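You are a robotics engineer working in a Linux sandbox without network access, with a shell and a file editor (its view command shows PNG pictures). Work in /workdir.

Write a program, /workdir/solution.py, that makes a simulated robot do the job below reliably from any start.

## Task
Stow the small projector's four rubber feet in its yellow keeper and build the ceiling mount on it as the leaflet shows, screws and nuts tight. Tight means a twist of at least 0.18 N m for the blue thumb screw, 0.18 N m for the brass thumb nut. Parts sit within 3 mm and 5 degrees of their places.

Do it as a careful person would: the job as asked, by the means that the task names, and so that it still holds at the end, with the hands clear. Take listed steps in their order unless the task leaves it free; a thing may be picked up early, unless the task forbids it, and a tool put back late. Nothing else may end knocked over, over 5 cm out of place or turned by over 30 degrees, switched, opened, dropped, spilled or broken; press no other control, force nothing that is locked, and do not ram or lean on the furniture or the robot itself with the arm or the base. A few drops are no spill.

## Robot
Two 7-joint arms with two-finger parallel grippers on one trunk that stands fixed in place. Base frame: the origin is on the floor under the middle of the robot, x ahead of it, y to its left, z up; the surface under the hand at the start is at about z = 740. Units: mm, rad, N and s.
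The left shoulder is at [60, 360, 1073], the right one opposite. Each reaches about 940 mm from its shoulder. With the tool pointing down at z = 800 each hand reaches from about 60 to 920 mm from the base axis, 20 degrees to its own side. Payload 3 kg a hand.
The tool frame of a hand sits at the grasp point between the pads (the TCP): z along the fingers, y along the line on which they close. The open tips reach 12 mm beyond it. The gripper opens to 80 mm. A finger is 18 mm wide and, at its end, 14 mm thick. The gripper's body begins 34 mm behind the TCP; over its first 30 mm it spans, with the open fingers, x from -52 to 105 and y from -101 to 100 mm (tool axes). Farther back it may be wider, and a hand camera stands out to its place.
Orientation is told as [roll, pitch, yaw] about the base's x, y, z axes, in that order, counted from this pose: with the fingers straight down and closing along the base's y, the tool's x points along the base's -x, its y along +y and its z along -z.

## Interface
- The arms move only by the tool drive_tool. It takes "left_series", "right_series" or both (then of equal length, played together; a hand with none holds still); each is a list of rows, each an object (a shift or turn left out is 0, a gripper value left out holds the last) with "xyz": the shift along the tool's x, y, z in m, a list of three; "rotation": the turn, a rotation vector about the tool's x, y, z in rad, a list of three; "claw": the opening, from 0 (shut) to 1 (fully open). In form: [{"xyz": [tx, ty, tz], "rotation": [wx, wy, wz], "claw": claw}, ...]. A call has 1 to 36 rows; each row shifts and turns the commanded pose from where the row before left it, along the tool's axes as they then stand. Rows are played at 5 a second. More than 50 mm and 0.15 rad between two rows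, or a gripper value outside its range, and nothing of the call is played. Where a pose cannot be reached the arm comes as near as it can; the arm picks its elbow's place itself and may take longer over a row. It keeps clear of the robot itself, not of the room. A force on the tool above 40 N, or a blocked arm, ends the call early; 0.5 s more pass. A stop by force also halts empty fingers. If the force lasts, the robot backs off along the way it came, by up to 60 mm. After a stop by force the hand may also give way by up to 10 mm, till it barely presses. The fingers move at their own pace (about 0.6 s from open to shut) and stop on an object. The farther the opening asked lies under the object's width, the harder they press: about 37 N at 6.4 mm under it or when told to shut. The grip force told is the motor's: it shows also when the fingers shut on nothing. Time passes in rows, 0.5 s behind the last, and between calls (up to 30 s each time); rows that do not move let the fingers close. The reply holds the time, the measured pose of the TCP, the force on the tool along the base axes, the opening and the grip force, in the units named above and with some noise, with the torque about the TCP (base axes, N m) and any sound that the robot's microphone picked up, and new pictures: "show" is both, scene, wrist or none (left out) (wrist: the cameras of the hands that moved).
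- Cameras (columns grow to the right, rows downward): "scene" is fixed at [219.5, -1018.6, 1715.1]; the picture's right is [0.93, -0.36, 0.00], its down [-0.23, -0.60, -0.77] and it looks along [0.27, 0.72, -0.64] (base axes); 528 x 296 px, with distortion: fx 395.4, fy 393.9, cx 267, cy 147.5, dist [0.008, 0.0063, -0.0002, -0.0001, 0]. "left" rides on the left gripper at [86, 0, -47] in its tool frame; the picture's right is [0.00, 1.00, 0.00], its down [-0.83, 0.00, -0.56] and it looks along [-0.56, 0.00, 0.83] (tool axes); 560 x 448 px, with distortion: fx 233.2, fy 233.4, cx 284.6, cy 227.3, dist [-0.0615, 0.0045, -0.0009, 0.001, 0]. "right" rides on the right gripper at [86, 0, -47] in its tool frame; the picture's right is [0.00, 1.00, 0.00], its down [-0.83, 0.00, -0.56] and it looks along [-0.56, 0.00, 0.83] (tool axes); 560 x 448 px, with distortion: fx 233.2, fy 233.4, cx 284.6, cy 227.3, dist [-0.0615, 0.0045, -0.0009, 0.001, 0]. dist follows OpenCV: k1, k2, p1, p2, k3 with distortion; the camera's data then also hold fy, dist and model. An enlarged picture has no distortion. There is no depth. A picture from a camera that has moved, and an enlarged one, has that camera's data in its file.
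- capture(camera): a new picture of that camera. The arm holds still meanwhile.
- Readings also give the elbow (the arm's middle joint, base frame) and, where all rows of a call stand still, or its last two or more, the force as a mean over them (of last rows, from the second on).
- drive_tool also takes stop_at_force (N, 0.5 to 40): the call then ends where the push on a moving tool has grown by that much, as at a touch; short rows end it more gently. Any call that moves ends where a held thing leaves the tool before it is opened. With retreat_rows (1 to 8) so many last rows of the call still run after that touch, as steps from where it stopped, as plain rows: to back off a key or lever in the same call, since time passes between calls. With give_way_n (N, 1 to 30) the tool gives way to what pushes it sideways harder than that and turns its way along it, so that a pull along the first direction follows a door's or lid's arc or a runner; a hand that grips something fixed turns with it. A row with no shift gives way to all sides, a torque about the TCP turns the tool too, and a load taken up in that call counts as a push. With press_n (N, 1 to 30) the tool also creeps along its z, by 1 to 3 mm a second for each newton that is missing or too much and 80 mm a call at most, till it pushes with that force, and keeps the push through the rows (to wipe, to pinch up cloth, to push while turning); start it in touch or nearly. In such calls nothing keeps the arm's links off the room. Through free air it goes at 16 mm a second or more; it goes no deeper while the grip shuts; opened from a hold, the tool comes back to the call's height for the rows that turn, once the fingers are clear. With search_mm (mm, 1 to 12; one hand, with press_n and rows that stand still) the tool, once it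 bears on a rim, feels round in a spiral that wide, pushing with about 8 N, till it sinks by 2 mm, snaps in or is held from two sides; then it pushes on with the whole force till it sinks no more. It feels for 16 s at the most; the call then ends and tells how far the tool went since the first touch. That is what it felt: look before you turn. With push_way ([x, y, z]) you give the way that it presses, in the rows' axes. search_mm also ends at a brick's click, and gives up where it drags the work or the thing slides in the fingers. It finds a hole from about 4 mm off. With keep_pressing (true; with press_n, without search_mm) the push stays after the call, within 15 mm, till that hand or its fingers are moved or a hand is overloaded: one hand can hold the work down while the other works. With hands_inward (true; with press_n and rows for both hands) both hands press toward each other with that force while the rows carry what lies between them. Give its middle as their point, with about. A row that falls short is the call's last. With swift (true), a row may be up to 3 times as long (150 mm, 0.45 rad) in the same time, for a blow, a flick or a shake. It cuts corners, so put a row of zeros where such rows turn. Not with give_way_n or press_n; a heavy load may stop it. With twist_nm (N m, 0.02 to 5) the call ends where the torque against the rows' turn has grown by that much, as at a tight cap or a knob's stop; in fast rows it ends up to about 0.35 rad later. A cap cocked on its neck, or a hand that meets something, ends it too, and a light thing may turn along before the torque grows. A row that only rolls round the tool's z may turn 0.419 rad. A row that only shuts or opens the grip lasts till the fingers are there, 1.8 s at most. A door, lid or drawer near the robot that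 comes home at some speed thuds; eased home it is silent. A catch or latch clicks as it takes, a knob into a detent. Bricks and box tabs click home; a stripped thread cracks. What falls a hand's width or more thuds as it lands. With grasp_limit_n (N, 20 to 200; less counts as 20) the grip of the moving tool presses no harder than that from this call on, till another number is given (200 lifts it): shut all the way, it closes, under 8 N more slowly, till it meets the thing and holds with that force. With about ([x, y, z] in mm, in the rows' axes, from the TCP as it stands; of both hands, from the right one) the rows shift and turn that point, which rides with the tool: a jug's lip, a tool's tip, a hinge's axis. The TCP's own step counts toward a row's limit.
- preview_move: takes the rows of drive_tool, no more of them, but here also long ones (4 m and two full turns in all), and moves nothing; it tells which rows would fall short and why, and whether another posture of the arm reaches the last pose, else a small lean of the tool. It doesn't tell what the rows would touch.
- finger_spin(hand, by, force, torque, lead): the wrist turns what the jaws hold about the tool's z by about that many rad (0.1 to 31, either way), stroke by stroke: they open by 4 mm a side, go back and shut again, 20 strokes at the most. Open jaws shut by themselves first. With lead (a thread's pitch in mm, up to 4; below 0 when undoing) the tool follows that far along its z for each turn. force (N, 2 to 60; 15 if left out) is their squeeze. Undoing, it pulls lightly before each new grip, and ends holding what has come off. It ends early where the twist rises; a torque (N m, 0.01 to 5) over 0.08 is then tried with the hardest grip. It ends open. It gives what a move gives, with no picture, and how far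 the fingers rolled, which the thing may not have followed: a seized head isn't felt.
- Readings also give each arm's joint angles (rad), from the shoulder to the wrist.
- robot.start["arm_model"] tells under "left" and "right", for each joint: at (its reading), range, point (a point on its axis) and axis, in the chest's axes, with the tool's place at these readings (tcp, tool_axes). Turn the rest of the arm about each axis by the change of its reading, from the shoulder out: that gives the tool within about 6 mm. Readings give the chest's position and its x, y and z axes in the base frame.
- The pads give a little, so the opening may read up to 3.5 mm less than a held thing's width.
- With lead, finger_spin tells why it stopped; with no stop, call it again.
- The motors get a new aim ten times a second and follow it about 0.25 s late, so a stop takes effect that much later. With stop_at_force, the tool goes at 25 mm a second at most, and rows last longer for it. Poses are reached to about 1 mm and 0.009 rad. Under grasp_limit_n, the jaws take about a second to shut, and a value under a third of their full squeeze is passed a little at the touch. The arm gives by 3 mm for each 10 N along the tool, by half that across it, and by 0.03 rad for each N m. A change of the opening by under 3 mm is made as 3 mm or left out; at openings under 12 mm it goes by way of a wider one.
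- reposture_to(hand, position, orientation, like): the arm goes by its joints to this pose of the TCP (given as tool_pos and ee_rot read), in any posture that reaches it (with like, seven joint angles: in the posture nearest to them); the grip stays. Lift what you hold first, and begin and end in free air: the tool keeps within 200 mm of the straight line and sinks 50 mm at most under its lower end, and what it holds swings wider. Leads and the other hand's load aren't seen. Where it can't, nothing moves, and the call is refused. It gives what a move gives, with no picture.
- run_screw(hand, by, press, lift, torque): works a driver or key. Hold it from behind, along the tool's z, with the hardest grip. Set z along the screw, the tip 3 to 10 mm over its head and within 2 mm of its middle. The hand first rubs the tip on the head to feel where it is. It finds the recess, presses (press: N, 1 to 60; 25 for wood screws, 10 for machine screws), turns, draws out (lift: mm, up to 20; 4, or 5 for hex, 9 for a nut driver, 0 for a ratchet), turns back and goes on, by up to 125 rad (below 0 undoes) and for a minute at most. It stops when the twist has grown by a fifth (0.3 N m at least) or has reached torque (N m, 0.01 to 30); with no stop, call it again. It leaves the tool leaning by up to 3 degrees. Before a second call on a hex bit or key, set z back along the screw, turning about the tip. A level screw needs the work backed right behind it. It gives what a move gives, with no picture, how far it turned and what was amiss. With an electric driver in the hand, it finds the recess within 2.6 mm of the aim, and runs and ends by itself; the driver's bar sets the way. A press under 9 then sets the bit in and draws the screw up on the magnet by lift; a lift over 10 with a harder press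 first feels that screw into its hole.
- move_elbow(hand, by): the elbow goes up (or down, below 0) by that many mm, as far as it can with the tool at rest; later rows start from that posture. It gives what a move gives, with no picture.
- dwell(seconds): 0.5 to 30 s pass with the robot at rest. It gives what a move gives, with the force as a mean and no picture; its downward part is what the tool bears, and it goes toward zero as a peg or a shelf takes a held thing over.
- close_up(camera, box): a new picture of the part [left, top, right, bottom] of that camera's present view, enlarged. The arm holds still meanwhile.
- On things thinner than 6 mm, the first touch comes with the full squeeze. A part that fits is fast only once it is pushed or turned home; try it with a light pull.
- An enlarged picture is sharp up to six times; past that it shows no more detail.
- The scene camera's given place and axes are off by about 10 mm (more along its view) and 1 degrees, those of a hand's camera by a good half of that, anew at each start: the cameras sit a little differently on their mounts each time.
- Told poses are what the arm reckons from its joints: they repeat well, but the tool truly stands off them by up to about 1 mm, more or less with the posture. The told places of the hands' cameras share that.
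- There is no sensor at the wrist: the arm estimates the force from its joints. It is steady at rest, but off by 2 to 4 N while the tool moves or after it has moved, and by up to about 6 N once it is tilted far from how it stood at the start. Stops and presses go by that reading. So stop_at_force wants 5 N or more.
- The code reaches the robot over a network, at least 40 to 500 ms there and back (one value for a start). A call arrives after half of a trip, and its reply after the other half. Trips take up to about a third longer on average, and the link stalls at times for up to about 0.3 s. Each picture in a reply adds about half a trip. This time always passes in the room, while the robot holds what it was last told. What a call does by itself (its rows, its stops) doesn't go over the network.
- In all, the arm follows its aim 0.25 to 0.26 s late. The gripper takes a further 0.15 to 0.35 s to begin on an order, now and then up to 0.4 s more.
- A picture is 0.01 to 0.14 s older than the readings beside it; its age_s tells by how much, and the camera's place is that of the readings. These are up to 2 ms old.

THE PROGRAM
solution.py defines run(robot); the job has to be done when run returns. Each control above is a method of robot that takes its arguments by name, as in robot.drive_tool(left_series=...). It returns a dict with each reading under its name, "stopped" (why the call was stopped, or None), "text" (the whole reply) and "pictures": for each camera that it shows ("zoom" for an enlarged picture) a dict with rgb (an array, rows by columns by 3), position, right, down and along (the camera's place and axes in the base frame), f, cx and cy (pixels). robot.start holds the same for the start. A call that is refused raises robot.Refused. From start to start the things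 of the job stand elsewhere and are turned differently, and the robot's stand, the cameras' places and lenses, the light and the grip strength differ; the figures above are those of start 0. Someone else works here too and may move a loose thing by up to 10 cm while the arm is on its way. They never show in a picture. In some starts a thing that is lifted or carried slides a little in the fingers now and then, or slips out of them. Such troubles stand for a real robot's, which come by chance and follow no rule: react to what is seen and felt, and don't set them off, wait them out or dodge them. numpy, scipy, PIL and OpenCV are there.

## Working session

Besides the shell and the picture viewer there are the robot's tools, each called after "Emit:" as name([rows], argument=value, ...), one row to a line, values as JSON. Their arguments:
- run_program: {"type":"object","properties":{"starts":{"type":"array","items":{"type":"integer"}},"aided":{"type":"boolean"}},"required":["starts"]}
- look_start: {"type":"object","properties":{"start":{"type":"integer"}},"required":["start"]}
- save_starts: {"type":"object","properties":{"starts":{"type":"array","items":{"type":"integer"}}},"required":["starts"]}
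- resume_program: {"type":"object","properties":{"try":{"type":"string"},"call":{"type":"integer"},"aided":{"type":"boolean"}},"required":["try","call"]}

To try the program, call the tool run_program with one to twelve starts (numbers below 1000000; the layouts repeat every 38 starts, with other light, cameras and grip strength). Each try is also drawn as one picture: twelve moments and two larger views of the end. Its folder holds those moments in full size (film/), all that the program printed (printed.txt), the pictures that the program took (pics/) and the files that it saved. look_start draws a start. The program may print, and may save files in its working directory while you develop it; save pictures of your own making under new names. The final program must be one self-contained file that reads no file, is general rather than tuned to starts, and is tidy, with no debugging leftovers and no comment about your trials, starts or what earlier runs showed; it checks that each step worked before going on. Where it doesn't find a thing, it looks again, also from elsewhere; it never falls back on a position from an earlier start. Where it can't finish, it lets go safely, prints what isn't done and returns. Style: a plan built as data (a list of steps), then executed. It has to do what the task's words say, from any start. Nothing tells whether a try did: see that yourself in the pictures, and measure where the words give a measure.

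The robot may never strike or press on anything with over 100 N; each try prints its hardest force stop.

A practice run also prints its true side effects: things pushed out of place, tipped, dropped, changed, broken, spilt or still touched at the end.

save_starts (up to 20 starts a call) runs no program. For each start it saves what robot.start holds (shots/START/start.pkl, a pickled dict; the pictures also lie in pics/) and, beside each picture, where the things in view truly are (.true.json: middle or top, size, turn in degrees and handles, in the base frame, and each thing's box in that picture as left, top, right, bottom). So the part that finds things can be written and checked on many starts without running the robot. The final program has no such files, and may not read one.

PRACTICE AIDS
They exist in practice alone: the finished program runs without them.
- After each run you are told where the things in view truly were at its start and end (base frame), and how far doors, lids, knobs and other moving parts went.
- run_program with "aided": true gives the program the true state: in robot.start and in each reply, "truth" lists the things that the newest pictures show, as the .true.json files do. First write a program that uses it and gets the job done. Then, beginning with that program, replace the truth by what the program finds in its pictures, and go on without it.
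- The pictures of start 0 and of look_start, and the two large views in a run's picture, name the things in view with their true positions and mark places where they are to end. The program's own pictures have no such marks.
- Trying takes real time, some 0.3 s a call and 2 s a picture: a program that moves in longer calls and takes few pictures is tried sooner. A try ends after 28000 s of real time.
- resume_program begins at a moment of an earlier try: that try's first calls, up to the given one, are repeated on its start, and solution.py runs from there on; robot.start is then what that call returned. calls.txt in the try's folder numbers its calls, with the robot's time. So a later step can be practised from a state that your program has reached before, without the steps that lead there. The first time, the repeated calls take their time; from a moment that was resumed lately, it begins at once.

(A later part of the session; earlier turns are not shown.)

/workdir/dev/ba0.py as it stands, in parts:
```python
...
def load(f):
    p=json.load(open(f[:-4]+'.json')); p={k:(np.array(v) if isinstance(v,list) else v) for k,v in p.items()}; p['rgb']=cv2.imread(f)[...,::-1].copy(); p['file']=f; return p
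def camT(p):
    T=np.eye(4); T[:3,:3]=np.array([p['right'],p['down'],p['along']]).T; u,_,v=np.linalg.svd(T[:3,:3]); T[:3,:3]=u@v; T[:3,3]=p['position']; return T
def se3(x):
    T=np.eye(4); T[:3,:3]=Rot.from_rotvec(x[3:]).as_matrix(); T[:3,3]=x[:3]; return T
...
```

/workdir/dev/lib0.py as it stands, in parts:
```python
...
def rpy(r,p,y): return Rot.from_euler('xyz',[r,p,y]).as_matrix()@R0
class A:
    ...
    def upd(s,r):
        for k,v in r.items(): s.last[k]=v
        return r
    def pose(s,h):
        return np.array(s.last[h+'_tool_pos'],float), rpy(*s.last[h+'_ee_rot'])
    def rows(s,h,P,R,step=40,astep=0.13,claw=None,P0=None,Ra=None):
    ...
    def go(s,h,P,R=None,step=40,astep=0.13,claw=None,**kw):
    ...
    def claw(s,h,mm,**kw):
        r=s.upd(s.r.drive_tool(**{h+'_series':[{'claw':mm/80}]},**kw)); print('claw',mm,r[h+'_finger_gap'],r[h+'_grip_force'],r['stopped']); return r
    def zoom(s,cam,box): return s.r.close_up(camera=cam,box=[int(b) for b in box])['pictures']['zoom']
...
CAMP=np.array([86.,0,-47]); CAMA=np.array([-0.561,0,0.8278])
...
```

```bash
cd /workdir; python3 - <<'E'
import sys; sys.path.insert(0,'dev')
from ba0 import *
for s in (0,1,2,3):
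  for t,h,(P,R),p in pickle.load(open(f'runs/006_start{s}/survey.pkl','rb')):
    if 'dist' in p:
        Tt=np.eye(4);Tt[:3,:3]=R;Tt[:3,3]=P; m=np.linalg.inv(Tt)@camT(p); print(s,t,h,m[:3,3].round(1),m[:3,2].round(4),m[:3,0].round(4))
E
python3 - <<'E'
import cv2,numpy as np
a=cv2.imread('/workdir/runs/005_start0/pics/011_zoom.png')[::-1,::-1][140:260,200:370]
b=cv2.imread('/workdir/runs/005_start0/pics/060_zoom.png')[::-1,::-1][0:100,0:140]
c=cv2.imread('/workdir/runs/005_start0/pics/012_right.png')[::-1,::-1][20:140,190:360]
o=[cv2.resize((255*(x/255.)**0.55).astype(np.uint8),(600,424),interpolation=cv2.INTER_CUBIC) for x in (a,b,c)]
cv2.imwrite('/workdir/m1.png',np.hstack(o))
E
```

```text
0 A right [ 85.6   0.3 -48. ] [-5.612e-01  7.000e-04  8.277e-01] [-3.0e-04  1.0e+00 -1.1e-03]
0 A left [ 85.2   0.9 -48.6] [-5.612e-01  6.000e-04  8.277e-01] [-7.0e-04  1.0e+00 -1.2e-03]
0 B right [ 85.5   0.5 -48.1] [-5.611e-01  7.000e-04  8.278e-01] [-4.0e-04  1.0e+00 -1.1e-03]
0 B left [ 85.2   0.3 -48.3] [-5.612e-01  4.000e-04  8.277e-01] [-8.e-04  1.e+00 -1.e-03]
1 A right [ 86.    1.2 -48. ] [-5.630e-01  4.000e-04  8.265e-01] [8.e-04 1.e+00 0.e+00]
1 A left [ 85.6   0.9 -49.2] [-0.561   0.0014  0.8278] [ 1.5e-03  1.0e+00 -7.0e-04]
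1 B right [ 85.6   0.9 -47.9] [-5.616e-01  2.000e-04  8.274e-01] [7.e-04 1.e+00 2.e-04]
1 B left [ 85.6   0.7 -48.6] [-5.627e-01 -3.000e-04  8.267e-01] [-3.e-04  1.e+00  2.e-04]
2 A right [ 84.9   0.  -47.7] [-5.628e-01  2.000e-04  8.266e-01] [ 1.e-04  1.e+00 -2.e-04]
2 A left [ 84.5   0.1 -47.9] [-0.5608  0.0009  0.828 ] [ 0.      1.     -0.0011]
2 B right [ 84.7  -0.1 -46.8] [-5.630e-01  1.000e-04  8.264e-01] [1.e-04 1.e+00 0.e+00]
2 B left [ 85.3  -0.2 -47.3] [-5.659e-01  4.000e-04  8.245e-01] [ 6.e-04  1.e+00 -1.e-04]
3 A right [ 86.1   0.1 -47.9] [-0.559  -0.0018  0.8292] [-0.0011  1.      0.0015]
3 A left [ 86.3   0.7 -48.4] [-0.5612 -0.0009  0.8277] [-1.8e-03  1.0e+00 -2.0e-04]
3 B right [ 86.5   0.2 -47.9] [-5.620e-01 -8.000e-04  8.271e-01] [-1.4e-03  1.0e+00  1.0e-04]
3 B left [ 86.5   0.4 -48.2] [-5.631e-01  2.000e-04  8.264e-01] [ 1.e-04  1.e+00 -1.e-04]
```

View /workdir/m1.png

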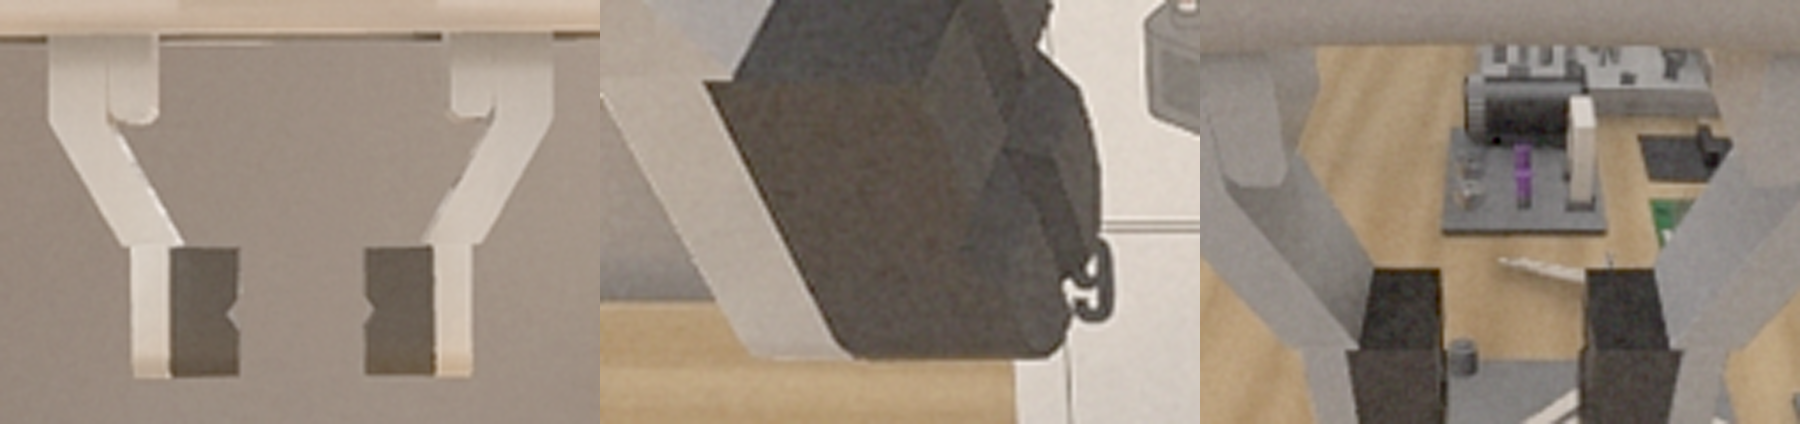

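```bash
cd /workdir
cat dev/lib0.py > solution.py; cat >> solution.py <<'E'
def camT(p):
    T=np.eye(4); T[:3,:3]=np.array([p['right'],p['down'],p['along']]).T; T[:3,3]=p['position']; return T
def run(robot):
    a=A(robot); h='right'; out=[]
    def mount(tag):
        p0=a.zoom(h,[200,150,370,286]); P0,Ra=a.pose(h)
        r=a.upd(robot.dwell(seconds=0.5)); p=a.zoom(h,[200,150,370,286]); P,R=a.pose(h)
        Tt=np.eye(4);Tt[:3,:3]=R;Tt[:3,3]=P; m=np.linalg.inv(Tt)@camT(p)
        print(tag,P,'mount',m[:3,3].round(1),m[:3,2].round(3),'settle',(P-P0).round(1),(p['position']-p0['position']).round(1),np.round(r[h+'_joint angles'],2),r['t'],r[h+'_ft_force'])
    mount('start')
    for P,e in [([500,-200,1000],(0,0,0)),([500,-200,1000],(0,0,1.5)),([500,-200,1000],(0,0,3)),([500,-200,1000],(0,0,1.5)),([500,-200,1000],(0,0,-1)),([700,0,950],(0,0,0)),([700,0,950],(0,-.7,0)),([500,-400,880],(0,0.5,0)),([500,-400,880],(0.6,0,0)),([500,-400,880],(-0.6,0,0)),([400,-100,880],(0,0,0))]:
        a.go(h,P,rpy(*e)); mount(str(e))
    r=robot.preview_move(right_series=a.rows(h,[900,0,950],rpy(0,0,0),step=200)); print(r['text'],r.keys())
    r=a.upd(robot.reposture_to(hand=h,position=[500,-250,950],orientation=[0,0.7,2.5])); print(r['text']); mount('rep')
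    r=a.upd(robot.reposture_to(hand=h,position=[500,-250,950],orientation=[0,0,0],like=[0.9,0.3,-0.7,2.0,0.2,1.4,0.2])); mount('rep')
    a.go(h,[500,-250,900]); mount('down')
    a.go(h,[500,-150,1000]); mount('side')
    r=a.upd(robot.move_elbow(hand=h,by=-60)); mount('elbow')
    a.go(h,[500,-250,900]); mount('down')
    a.go(h,[500,-250,900]); mount('down')
E
```

```text
(no output)
```

Emit:
run_program(starts=[0])

```text
start 0: the program ran to its end; ended at 87 s after 76 calls; force stops 0; side effects: none; picture: runs/007_start0/film.png
truly, at the start (base frame, mm): small projector middle [672.0, 15.0, 787.0], turned -179.0 degrees; rubber foot middle [772.0, 78.0, 838.0], turned -179.0 degrees; rubber foot middle [773.0, -66.0, 838.0], turned -179.0 degrees; rubber foot middle [572.0, 75.0, 838.0], turned -179.0 degrees; rubber foot middle [573.0, -69.0, 838.0], turned -179.0 degrees; white spacer middle [596.0, -440.0, 749.0], turned -167.0 degrees; white spacer middle [614.0, -403.0, 749.0], turned -74.0 degrees; white spacer middle [580.0, -154.0, 749.0], turned 43.0 degrees; white spacer middle [472.0, 47.0, 749.0], turned 77.0 degrees; mount arm middle [633.0, 389.0, 752.0], turned 80.0 degrees; mount arm middle [621.0, 211.0, 758.0], turned -83.0 degrees; mount disc middle [770.0, -322.0, 764.0], turned 5.0 degrees; drop post middle [795.0, 316.0, 784.0], turned -68.0 degrees; red locking pin middle [551.0, -337.0, 764.0], turned -90.0 degrees; blue thumb screw middle [478.0, -122.0, 753.0], turned -24.0 degrees; blue thumb screw middle [457.0, -68.0, 753.0], turned 94.0 degrees
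truly, at the end (base frame, mm): small projector middle [672.0, 15.0, 787.0], turned -179.0 degrees; rubber foot middle [772.0, 78.0, 838.0], turned -179.0 degrees; rubber foot middle [773.0, -66.0, 838.0], turned -179.0 degrees; rubber foot middle [572.0, 75.0, 838.0], turned -179.0 degrees; rubber foot middle [573.0, -69.0, 838.0], turned -179.0 degrees; white spacer middle [596.0, -440.0, 749.0], turned -167.0 degrees; white spacer middle [614.0, -403.0, 749.0], turned -74.0 degrees; white spacer middle [580.0, -154.0, 749.0], turned 43.0 degrees; white spacer middle [472.0, 47.0, 749.0], turned 77.0 degrees; mount arm middle [633.0, 389.0, 752.0], turned 80.0 degrees; mount arm middle [621.0, 211.0, 758.0], turned -83.0 degrees; mount disc middle [770.0, -322.0, 764.0], turned 5.0 degrees; drop post middle [795.0, 316.0, 784.0], turned -68.0 degrees; red locking pin middle [551.0, -337.0, 764.0], turned -90.0 degrees; blue thumb screw middle [478.0, -122.0, 753.0], turned -24.0 degrees; blue thumb screw middle [457.0, -68.0, 753.0], turned 94.0 degrees
001  0.827] settle [ 0.   0.2 -0.1] [-0.1  0.   0. ] [-0.07  0.11  0.13  2.51 -0.92  0.81  0.81] 52.4 [-0.5, 0.2, -1.3]
(0, 0, 0) [ 399.  -100.1  879. ] mount [ 85.5   0.5 -47.8] [-0.562  0.001  0.827] settle [ 0.6 -0.4 -0.2] [ 0.  -0.2  0. ] [ 0.22  0.02  0.43  2.64 -0.01  0.48  0.66] 57.0 [1.6, 0.3, -1.3]
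right hand would fall short: row 3 (row 3: the arm is stretched; short by 113.0 mm and 0.0 rad; no clear posture reaches the last pose from here) dict_keys(['stopped', 'text', 'right hand would fall short', 'pictures'])
t: 61.0
left_tool_pos: [614.8, 298.0, 1097.1]
left_ee_rot: [0.0, 0.0, 0.0]
left_ft_force: [0.7, 0.5, -0.4]
left_ft_torque: [-0.05, 0.06, -0.16]
left_finger_gap: 79.9
left_grip_force: 0.1
left_joint angles: [0.037, 0.012, 0.075, 1.984, -0.002, 1.143, 0.112]
left_elbow: [145.9, 350.8, 1388.1]
right_tool_pos: [500.0, -249.7, 950.3]
right_ee_rot: [0.0, 0.701, 2.503]
right_ft_force: [0.6, 1.2, -0.6]
right_ft_torque: [-0.01, 0.03, -0.05]
right_finger_gap: 79.9
right_grip_force: 0.1
right_joint angles: [0.375, -0.138, -0.04, 2.649, -1.292, 0.593, -1.065]
right_elbow: [97.0, -349.0, 1396.7]
chest position: [-0.0, 0.2, 1073.0]
chest axes: [[1.0, -0.0001, 0.0001], [0.0001, 1.0, -0.0001], [-0.0001, 0.0001, 1.0]]
rep [ 500.1 -250.   949.9] mount [ 86.1  -0.4 -47.9] [-0.564  0.     0.826] settle [ 0.1 -0.3 -0.4] [ 0.1 -0.1 -0.1] [ 0.37 -0.14 -0.04  2.65 -1.29  0.59 -1.06] 62.7 [0.6, 0.9, -0.5]
rep [ 500.2 -250.   950.2] mount [ 85.4   0.8 -48. ] [-0.561 -0.001  0.828] settle [-0.2  0.  -0.2] [-0.1 -0.1  0. ] [ 0.33 -0.09 -0.09  2.52 -0.01  0.71  0.25] 67.6 [0.0, 0.1, -1.1]
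down [ 500.4 -249.9  900.1] mount [ 85.6   0.7 -47.9] [-0.561  0.     0.828] settle [0.  0.1 0.2] [-0.1 -0.1  0.1] [ 0.33  0.02 -0.08  2.55  0.    0.56  0.24] 71.0 [1.2, 0.4, -1.0]
side [ 499.5 -150.7 1000.1] mount [ 85.4   0.4 -47.8] [-0.561 -0.     0.828] settle [ 0.3 -0.4 -0.4] [ 0.1 -0.2 -0.2] [ 0.42 -0.09  0.03  2.37  0.    0.86  0.44] 74.8 [0.4, 0.7, -1.6]
elbow [ 499.8 -149.9 1000.1] mount [ 85.4   0.7 -47.9] [-0.561 -0.     0.828] settle [0.  0.1 0.2] [0. 0. 0.] [-1.04 -0.63  1.4   2.32  0.72  1.07 -0.08] 79.8 [1.0, 0.8, -1.0]
down [ 499.9 -250.4  899.6] mount [ 85.4   0.8 -48.1] [-0.56  -0.     0.828] settle [ 0.1 -0.5  0.4] [0.1 0.1 0.1] [-1.35 -0.53  1.66  2.5   0.81  0.77 -0.32] 83.5 [1.3, 1.0, -0.7]
down [ 499.9 -250.4  899.6] mount [ 85.4   0.8 -48.1] [-0.56  -0.     0.828] settle [0. 0. 0.] [0. 0. 0.] [-1.35 -0.53  1.66  2.5   0.81  0.77 -0.32] 86.7 [1.4, 1.0, -0.7]
```

```bash
cd /workdir; head -12 runs/007_start0/printed.txt | cut -c1-210
```

```text
start [ 519.8 -176.3 1056.9] mount [ 85.7   0.7 -47.9] [-0.561  0.001  0.828] settle [0. 0. 0.] [ 0.   0.1 -0.1] [ 0.27 -0.14  0.1   2.27  0.02  1.01  0.37] 1.6 [-0.1, 0.0, 0.0]
(0, 0, 0) [ 499.6 -199.5 1000.1] mount [ 85.5   0.4 -47.9] [-0.561  0.001  0.828] settle [ 0.   0.  -0.1] [ 0.   0.1 -0.1] [ 0.26 -0.14  0.09  2.43  0.02  0.85  0.34] 4.9 [0.3, 0.6, -1.4]
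(0, 0, 1.5) [ 500.2 -199.9 1000.4] mount [ 85.3  -0.2 -47.7] [-0.564  0.001  0.826] settle [ 0.1 -0.2  0.1] [0. 0. 0.] [ 0.35 -0.14 -0.    2.43 -0.    0.86 -1.15] 10.2 [1.0, 0.3, -1.4]
(0, 0, 3) [ 500.2 -199.8 1000.4] mount [ 86.3  -0.6 -47.8] [-0.564 -0.001  0.826] settle [0. 0. 0.] [ 0.  -0.2 -0.1] [ 0.45 -0.14 -0.1   2.43 -0.02  0.85 -2.63] 15.5 [1.0, 0.1, -1.9]
(0, 0, 1.5) [ 500.  -200.5 1000. ] mount [ 85.1  -0.3 -48. ] [-0.563  0.001  0.826] settle [-0.1  0.2  0. ] [0.1 0.  0. ] [ 0.34 -0.14  0.01  2.43  0.    0.85 -1.16] 20.8 [1.3, 1.3, -1.2]
(0, 0, -1) [ 499.7 -200.4  999.9] mount [ 86.2   0.8 -47.7] [-0.562 -0.001  0.827] settle [0. 0. 0.] [-0.1  0.   0. ] [ 0.16 -0.15  0.19  2.44  0.04  0.85  1.32] 27.7 [0.5, 0.1, -1.2]
(0, 0, 0) [701.1  -1.7 949. ] mount [ 85.5   0.6 -47.9] [-0.561  0.     0.828] settle [0.  0.1 0.3] [0. 0. 0.] [ 0.3   0.73  0.28  1.34 -0.22  1.11  0.63] 33.0 [1.1, 0.5, -0.5]
(0, -0.7, 0) [7.006e+02 8.000e-01 9.500e+02] mount [ 85.3   0.6 -47.5] [-0.562 -0.     0.827] settle [ 0.   0.  -0.1] [0. 0. 0.] [ 0.65  0.54 -0.17  1.81 -0.93  0.3   1.36] 37.9 [0.7, 2.3, -2.0]
(0, 0.5, 0) [ 499.4 -399.7  880.1] mount [ 85.7   0.4 -47.9] [-0.56  -0.     0.828] settle [0.2 0.5 0. ] [ 0.1  0.2 -0.1] [-0.18  0.26  0.1   2.22 -0.06  1.16 -0.03] 43.4 [1.0, -0.6, -1.5]
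(0.6, 0, 0) [ 499.8 -399.7  880.1] mount [ 85.4   0.7 -47.2] [-0.562  0.001  0.827] settle [-0.8  0.4  0.2] [0.1 0.  0. ] [-0.41  0.14  0.15  2.46  0.76  0.87 -0.85] 47.6 [1.8, 0.4, -1.8]
(-0.6, 0, 0) [ 500.2 -399.4  880.2] mount [ 85.5   0.2 -47.9] [-0.562  0.001  0.827] settle [ 0.   0.2 -0.1] [-0.1  0.   0. ] [-0.07  0.11  0.13  2.51 -0.92  0.81  0.81] 52.4 [-0.5, 0.2, -1.3]
(0, 0, 0) [ 399.  -100.1  879. ] mount [ 85.5   0.5 -47.8] [-0.562  0.001  0.827] settle [ 0.6 -0.4 -0.2] [ 0.  -0.2  0. ] [ 0.22  0.02  0.43  2.64 -0.01  0.48  0.66] 57.0 [1.6, 0.3, -1.3]
```

```bash
cd /workdir
mkdir -p src; cat > src/a_geometry.py <<'E'
"""Stow a projector's rubber feet and build the ceiling mount on it.

Every part is described by a small solid model. The hand cameras are calibrated on the yellow keeper, the
parts are found by colour and measured by fitting their models to edges, and a planner picks grasps that
are within reach and clear of everything on the table. Units: mm, rad, N.
"""
from collections import namedtuple

import cv2
import numpy as np
from scipy.optimize import least_squares
from scipy.spatial.transform import Rotation

cv2.setNumThreads(1)


# ---------------------------------------------------------------------------------------------- geometry

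X, Y, Z = np.eye(3)
DOWN = np.diag([-1.0, 1.0, -1.0])
rad = np.radians


def unit(v):
    v = np.asarray(v, float)
    return v / np.maximum(np.linalg.norm(v, axis=-1, keepdims=True), 1e-12)


def dot(a, b):
    return (a * b).sum(-1)


def wrap(angle):
    return (angle + np.pi) % (2 * np.pi) - np.pi


def rotation(axis, angle):
    """Rotation matrices about one unit axis, for an angle or an array of angles."""
    k = np.array([[0, -axis[2], axis[1]], [axis[2], 0, -axis[0]], [-axis[1], axis[0], 0]], float)
    angle = np.asarray(angle, float)[..., None, None]
    return np.eye(3) + np.sin(angle) * k + (1 - np.cos(angle)) * (k @ k)


def frame(position=(0, 0, 0), axes=np.eye(3)):
    axes, position = np.asarray(axes, float), np.asarray(position, float)
    pose = np.zeros(np.broadcast_shapes(axes.shape[:-2], position.shape[:-1]) + (4, 4))
    pose[..., :3, :3], pose[..., :3, 3], pose[..., 3, 3] = axes, position, 1
    return pose


def shift(x=0.0, y=0.0, z=0.0):
    return frame((x, y, z))


def turn(axis, angle):
    return frame(axes=rotation(axis, angle))


def inverse(pose):
    axes = np.swapaxes(pose[..., :3, :3], -1, -2)
    return frame(-(axes @ pose[..., :3, 3:])[..., 0], axes)


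def apply(pose, points):
    return np.asarray(points, float) @ pose[:3, :3].T + pose[:3, 3]


def from_twist(twist):
    return frame(twist[:3], Rotation.from_rotvec(twist[3:]).as_matrix())


def to_twist(pose):
    return np.r_[pose[:3, 3], Rotation.from_matrix(pose[:3, :3]).as_rotvec()]


def apart(a, b):
    """Distance and angle between two poses."""
    twist = to_twist(inverse(a) @ b)
    return np.linalg.norm(twist[:3]), np.linalg.norm(twist[3:])


def between(a, b, share):
    return a @ from_twist(share * to_twist(inverse(a) @ b))


def angle_between(a, b):
    return np.arccos(np.clip(dot(unit(a), unit(b)), -1, 1))


def swing(a, b):
    """The shortest rotation that takes direction a to direction b."""
    axis = np.cross(unit(a), unit(b))
    if np.linalg.norm(axis) < 1e-9:
        axis = np.cross(a, [0.36, 0.48, 0.8])
    return rotation(unit(axis), angle_between(a, b))


def heading(pose):
    return np.arctan2(pose[1, 0], pose[0, 0])


def circle(x, y, radius):
    a = np.linspace(0, 2 * np.pi, 72, endpoint=False)
    return np.c_[x + radius * np.cos(a), y + radius * np.sin(a)]


def arc(x, y, radius, first, last):
    a = np.linspace(first, last, 16)
    return np.c_[x + radius * np.cos(a), y + radius * np.sin(a)]


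def rectangle(half_x, half_y, corner=0.0):
    signs = [(1, 1), (-1, 1), (-1, -1), (1, -1)]
    if not corner:
        return np.array(signs) * [half_x, half_y]
    return np.vstack([arc(sx * (half_x - corner), sy * (half_y - corner), corner, k * np.pi / 2, (k + 1) * np.pi / 2)
                      for k, (sx, sy) in enumerate(signs)])


def slot(a, b, radius):
    way = np.arctan2(b[1] - a[1], b[0] - a[0])
    return np.vstack([arc(*b, radius, way - np.pi / 2, way + np.pi / 2),
                      arc(*a, radius, way + np.pi / 2, way + 1.5 * np.pi)])


class Solids:
    """A set of upright prisms with rounded corners (boxes and cylinders), each in a frame of its own."""

    SIDES = np.arange(16) * np.pi / 8
    NORMALS = np.vstack([np.c_[np.cos(SIDES), np.sin(SIDES), np.zeros(16)], Z, -Z])

    def __init__(self, poses=(), sizes=()):
        self.poses = np.reshape(poses, (-1, 4, 4)).astype(float)
        self.sizes = np.reshape(sizes, (-1, 4)).astype(float)  # three half sizes and the corner radius

    def __len__(self):
        return len(self.sizes)

    def __add__(self, other):
        return Solids(np.vstack([self.poses, other.poses]), np.vstack([self.sizes, other.sizes]))

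    def moved(self, pose):
        return Solids(pose @ self.poses, self.sizes)

    def local(self, points):
        return (points[None] - self.poses[:, None, :3, 3]) @ self.poses[:, :3, :3]

    def distances(self, points):
        """Signed distance from each solid (rows) to each point (columns)."""
        over = np.abs(self.local(np.asarray(points, float))) - self.sizes[:, None, :3]
        corner = self.sizes[:, None, 3]
        x, y, z = over[..., 0] + corner, over[..., 1] + corner, over[..., 2]
        side = np.hypot(np.maximum(x, 0), np.maximum(y, 0)) + np.minimum(np.maximum(x, y), 0) - corner
        return np.hypot(np.maximum(side, 0), np.maximum(z, 0)) + np.minimum(np.maximum(side, z), 0)

    def distance(self, points):
        return self.distances(points).min(0, initial=1e3)

    def near(self, point, radius):
        keep = self.distances([point])[:, 0] < radius
        return Solids(self.poses[keep], self.sizes[keep])

    def hits(self, eye, points, shrink=0.25):
        """For each ray from the eye to a point, the share of its length at which it first meets a solid."""
        if not len(self) or not len(points):
            return np.full(len(points), np.inf)
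        corner = self.sizes[:, 3:]
        core = np.c_[self.sizes[:, :2] - corner, self.sizes[:, 2]]
        reach = core @ np.abs(self.NORMALS).T + 0.98 * corner * (self.NORMALS[:, 2] == 0) - shrink
        origin = self.local(np.array([eye]))
        room = (reach[:, None] - origin @ self.NORMALS.T).astype(np.float32)
        rate = ((self.local(points) - origin) @ self.NORMALS.T).astype(np.float32)
        rate[np.abs(rate) < 1e-6] = 1e-6
        share = room / rate
        enter = np.where(rate < 0, share, 0).max(-1)
        leave = np.where(rate > 0, share, np.inf).min(-1)
        return np.where((enter < leave) & (enter > 0), enter, np.inf).min(0)

    def hulls(self):
        """The corner points of each solid."""
        a = self.SIDES + np.pi / 16
        way = np.c_[np.cos(a), np.sin(a)]
        corner = self.sizes[:, None, 3:]
        ring = np.sign(way) * (self.sizes[:, None, :2] - corner) + corner * way
        height = np.broadcast_to(self.sizes[:, None, 2:3], ring.shape[:2] + (1,))
        points = np.hstack([np.dstack([ring, height]), np.dstack([ring, -height])])
        return points @ np.swapaxes(self.poses[:, :3, :3], 1, 2) + self.poses[:, None, :3, 3]


def block(low, high, corner=0.0, at=np.eye(4)):
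    low, high = np.array(low, float), np.array(high, float)
    return Solids(at @ frame((low + high) / 2), np.r_[(high - low) / 2, corner])


def cylinder(radius, z0, z1, at=np.eye(4)):
    return block((-radius, -radius, z0), (radius, radius, z1), radius, at)


class Shape:
    """A rigid model: solids that hide and collide, and the edges that show in a picture."""

    def __init__(self, spacing=1.5):
        self.spacing = spacing
        self.solids = Solids()
        self.edges = np.zeros((0, 13))  # point, tangent, the two face normals, 1 if convex
        self.cones = []

    def add(self, *solids):
        self.solids = sum(solids, self.solids)
        return self

    def edge(self, at, points, tangents, one, other, convex=True):
        vectors = [np.broadcast_to(v, points.shape) @ at[:3, :3].T for v in (tangents, one, other)]
        self.edges = np.vstack([self.edges, np.c_[np.hstack([apply(at, points)] + vectors), [convex] * len(points)]])

    def lathe(self, profile, at=np.eye(4), solid=True):
        """A turned body. The profile lists (radius, height) with the material on its left."""
        profile = np.array(profile, float)
        ways = unit(np.diff(profile, axis=0))
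        for (r, z), before, after in zip(profile[1:-1], ways, ways[1:]):
            bend = before[0] * after[1] - before[1] * after[0]
            if abs(bend) > 0.4:
                a = np.linspace(0, 2 * np.pi, max(20, int(2 * np.pi * r / self.spacing)), endpoint=False)
                out = np.c_[np.cos(a), np.sin(a), 0 * a]
                self.edge(at, r * out + z * Z, np.cross(Z, out), before[1] * out - before[0] * Z,
                          after[1] * out - after[0] * Z, bend > 0)
        for (r0, z0), (r1, z1) in zip(profile, profile[1:]):
            if z1 - z0 > 1.2:
                self.cones.append((at, r0, z0, r1, z1))
                if solid:
                    self.add(cylinder(min(r0, r1), z0, z1, at))
        return self

    def wall(self, outline, z0, z1, at=np.eye(4), hole=False, foot=True):
        """The edges of an outline (anticlockwise) drawn out from z0 to z1; a hole shows only its near rim."""
        outline = np.asarray(outline, float)
        outline = outline[np.linalg.norm(outline - np.roll(outline, 1, 0), axis=1) > 1e-6]
        steps = np.roll(outline, -1, 0) - outline
        lengths = np.linalg.norm(steps, axis=1)
        ends = np.cumsum(lengths)
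        count = max(16, int(ends[-1] / self.spacing))
        along = (np.arange(count) + 0.5) * ends[-1] / count
        k = np.searchsorted(ends, along)
        ways = np.c_[unit(steps), 0 * lengths]
        points = np.c_[outline[k], 0 * k] + ways[k] * (along - ends[k] + lengths[k])[:, None]
        out = np.cross(ways, Z)
        self.edge(at, points + z1 * Z, ways[k], Z, Z if hole else out[k])
        if foot:
            self.edge(at, points + z0 * Z, ways[k], -Z, -Z if hole else out[k])
        if not hole and z1 - z0 > 4:
            heights = np.arange(z0 + 1, z1 - 0.5, self.spacing)
            for i in np.flatnonzero(np.cross(np.roll(ways, 1, 0), ways)[:, 2] > 0.6):
                self.edge(at, np.r_[outline[i], 0] + heights[:, None] * Z, Z, out[i - 1], out[i])
        return self

    def box(self, low, high, corner=0.0, at=np.eye(4), foot=True):
        low, high = np.array(low, float), np.array(high, float)
        outline = rectangle(*(high - low)[:2] / 2, corner) + (high + low)[:2] / 2
        return self.wall(outline, low[2], high[2], at, foot=foot).add(block(low, high, corner, at))

    def include(self, other, at=np.eye(4)):
        e = other.edges
        turned = [e[:, k:k + 3] @ at[:3, :3].T for k in (3, 6, 9)]
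        self.edges = np.vstack([self.edges, np.hstack([apply(at, e[:, :3])] + turned + [e[:, 12:]])])
        self.cones += [(at @ cone[0],) + cone[1:] for cone in other.cones]
        return self.add(other.solids.moved(at))

    def facing(self, eye):
        """Points and tangents of the edges and outlines that face an eye given in the model's frame."""
        e = self.edges
        sight = unit(eye - e[:, :3])
        one, other = dot(sight, e[:, 6:9]), dot(sight, e[:, 9:12])
        seen = np.where(e[:, 12] > 0, np.maximum(one, other), np.minimum(one, other)) > 0.03
        found = [e[seen, :6]]
        for at, r0, z0, r1, z1 in self.cones:
            x, y, z = apply(inverse(at), eye)
            touch = (r0 + (z - z0) * (r1 - r0) / (z1 - z0)) / max(np.hypot(x, y), 1e-6)
            if abs(touch) < 0.9:
                count = max(1, int((z1 - z0) / self.spacing * 1.5))
                share = (np.arange(count)[:, None] + 0.5) / count
                for a in np.arctan2(y, x) + np.array([-1, 1]) * np.arccos(touch):
                    low, high = apply(at, [[r * np.cos(a), r * np.sin(a), h] for r, h in ((r0, z0), (r1, z1))])
                    found.append(np.c_[low + share * (high - low), np.tile(unit(high - low), (count, 1))])
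        found = np.vstack(found)
        return found[:, :3], found[:, 3:]
E
cat > dev/collect1.py <<'E'
def run(robot):
    a=A(robot); D=[]
    def shot(h,tag,P,rad,T,R):
        p0,_=a.pose(h)
        if np.linalg.norm(np.array(T)-p0)>100 or Rot.from_matrix(a.pose(h)[1].T@R).magnitude()>0.5:
            z=max(p0[2],T[2],960)
            if z>p0[2]+5: a.go(h,[p0[0],p0[1],z])
            a.go(h,[T[0],T[1],z],R)
        a.go(h,T,R); a.upd(robot.dwell(seconds=0.5))
        Tp,Rp=a.pose(h); d=Rp.T@(np.array(P)-Tp)-CAMP; al=d@CAMA; u=284.6+233*d[1]/al; v=227.3+233*(d@[-.8278,0,-.561])/al; w=233*rad/al
        D.append((tag,h,a.pose(h),a.zoom(h,[u-w*1.25,v-w,u+w*1.25,v+w])))
    def look(h,tag,P,rad,dist,yaw,pitch):
        R=rpy(0,pitch,yaw); shot(h,tag,P,rad,np.array(P)-R@(CAMA*dist+CAMP),R)
    a.go('left',[450,450,1100])
    K=[672,84,826]
    for y,p,d in [(0,0,200),(0.8,0,200),(1.6,0,200),(2.4,0,200),(1.6,0,300),(1.6,-.45,200),(0,-.5,200),(-.8,0,200)]: look('right','keeper',K,85,d,y,p)
    for y,p in [(0,0),(1.6,0),(0,-.5)]:
        look('right','proj',[672,5,820],150,300,y,p)
        look('right','socket',[573,-69,834],25,150,y,p)
    for tag,P,r in [('spacer',[472,47,749],20),('screw',[478,-122,753],30),('nut',[575,-483,748],22),('nut2',[668,-168,752],25),('pin',[551,-337,764],48)]:
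        for y,p in [(0,0),(1.6,0),(0,-.6)]:
            if tag=='nut2': y=[0,1.6,.8][[(0,0),(1.6,0),(0,-.6)].index((y,p))]
            look('right',tag,P,r,190 if tag in('nut2','spacer') else 165,y,p)
    for y,p in [(0,0),(1.6,0),(0,-.5)]: look('right','tray',[590,-285,750],115,250,y,p)
    for y,p in [(0,0),(1.6,0),(0.8,-.6),(0,-.7)]: look('right','disc',[770,-322,760],85,215,y,p)
    shot('right','fingers',[500,-300,1000],25,[500,-300,1000],rpy(0,0,0)); a.claw('right',20)
    shot('right','fingers',[500,-300,1000],25,[500,-300,1000],rpy(0,0,0))
    a.go('right',[450,-450,1100],rpy(0,0,0))
    for y,p,d in [(0,0,200),(-0.8,0,200),(-1.6,0,200),(-2.4,0,200),(-1.6,0,300),(-1.6,-.45,200),(0,-.5,200),(.8,0,200)]: look('left','keeper',K,85,d,y,p)
    for y,p in [(0,0),(-1.6,0),(1.5,0),(1.4,-.85),(0,-.8)]: look('left','arm',[633,389,752],90,215,y,p)
    for y,p in [(0,0),(-1.6,0),(0,-.7),(-1.,-.7)]: look('left','post',[795,316,790],60,210,y,p)
    for y,p in [(0,0),(-1.6,0),(0,-.6)]: look('left','armtray',[600,235,750],115,250,y,p)
    for y,p in [(0,0),(-1.,-.2)]: look('left','stand',[770,230,750],50,220,y,p)
    for y,p in [(-.5,-.4),(-1.,-.3)]: look('left','leaflet',[950,30,860],260,450,y,p)
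    pickle.dump(D,open('views.pkl','wb'))
E
cat dev/lib0.py dev/collect1.py > solution.py
```

```text
(no output)
```

Emit:
run_program(starts=[0])

```text
start 0: the program ran to its end; ended at 439 s after 303 calls; force stops 0; side effects: none; picture: runs/008_start0/film.png
truly, at the start (base frame, mm): small projector middle [672.0, 15.0, 787.0], turned -179.0 degrees; rubber foot middle [772.0, 78.0, 838.0], turned -179.0 degrees; rubber foot middle [773.0, -66.0, 838.0], turned -179.0 degrees; rubber foot middle [572.0, 75.0, 838.0], turned -179.0 degrees; rubber foot middle [573.0, -69.0, 838.0], turned -179.0 degrees; white spacer middle [596.0, -440.0, 749.0], turned -167.0 degrees; white spacer middle [614.0, -403.0, 749.0], turned -74.0 degrees; white spacer middle [580.0, -154.0, 749.0], turned 43.0 degrees; white spacer middle [472.0, 47.0, 749.0], turned 77.0 degrees; mount arm middle [633.0, 389.0, 752.0], turned 80.0 degrees; mount arm middle [621.0, 211.0, 758.0], turned -83.0 degrees; mount disc middle [770.0, -322.0, 764.0], turned 5.0 degrees; drop post middle [795.0, 316.0, 784.0], turned -68.0 degrees; red locking pin middle [551.0, -337.0, 764.0], turned -90.0 degrees; blue thumb screw middle [478.0, -122.0, 753.0], turned -24.0 degrees; blue thumb screw middle [457.0, -68.0, 753.0], turned 94.0 degrees
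truly, at the end (base frame, mm): small projector middle [672.0, 15.0, 787.0], turned -179.0 degrees; rubber foot middle [772.0, 78.0, 838.0], turned -179.0 degrees; rubber foot middle [773.0, -66.0, 838.0], turned -179.0 degrees; rubber foot middle [572.0, 75.0, 838.0], turned -179.0 degrees; rubber foot middle [573.0, -69.0, 838.0], turned -179.0 degrees; white spacer middle [596.0, -440.0, 749.0], turned -167.0 degrees; white spacer middle [614.0, -403.0, 749.0], turned -74.0 degrees; white spacer middle [580.0, -154.0, 749.0], turned 43.0 degrees; white spacer middle [472.0, 47.0, 749.0], turned 77.0 degrees; mount arm middle [633.0, 389.0, 752.0], turned 80.0 degrees; mount arm middle [621.0, 211.0, 758.0], turned -83.0 degrees; mount disc middle [770.0, -322.0, 764.0], turned 5.0 degrees; drop post middle [795.0, 316.0, 784.0], turned -68.0 degrees; red locking pin middle [551.0, -337.0, 764.0], turned -90.0 degrees; blue thumb screw middle [478.0, -122.0, 753.0], turned -24.0 degrees; blue thumb screw middle [457.0, -68.0, 753.0], turned 94.0 degrees
go right [ 568.4 -483.   960. ] -> [ 569.2 -482.1  957.2] [0.007, -0.004, 0.0] err [ 0.8  0.9 -2.8] 0.008 F [0.8, 0.2, -0.6] gap 79.9 q [1.525, -1.361, -1.442, 2.173, -1.321, 1.552, 0.569] t 137.3
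claw 20 19.9 0.1 None
go left [514.9 389.  818.4] -> [512.8 388.7 947.8] [0.009, -0.792, -0.007] err [ -2.1  -0.3 129.4] 0.01 F [0.7, 1.0, -0.3] gap 79.9 q [1.592, -0.03, -1.705, 2.925, -0.105, -0.578, -0.019] t 356.1
```

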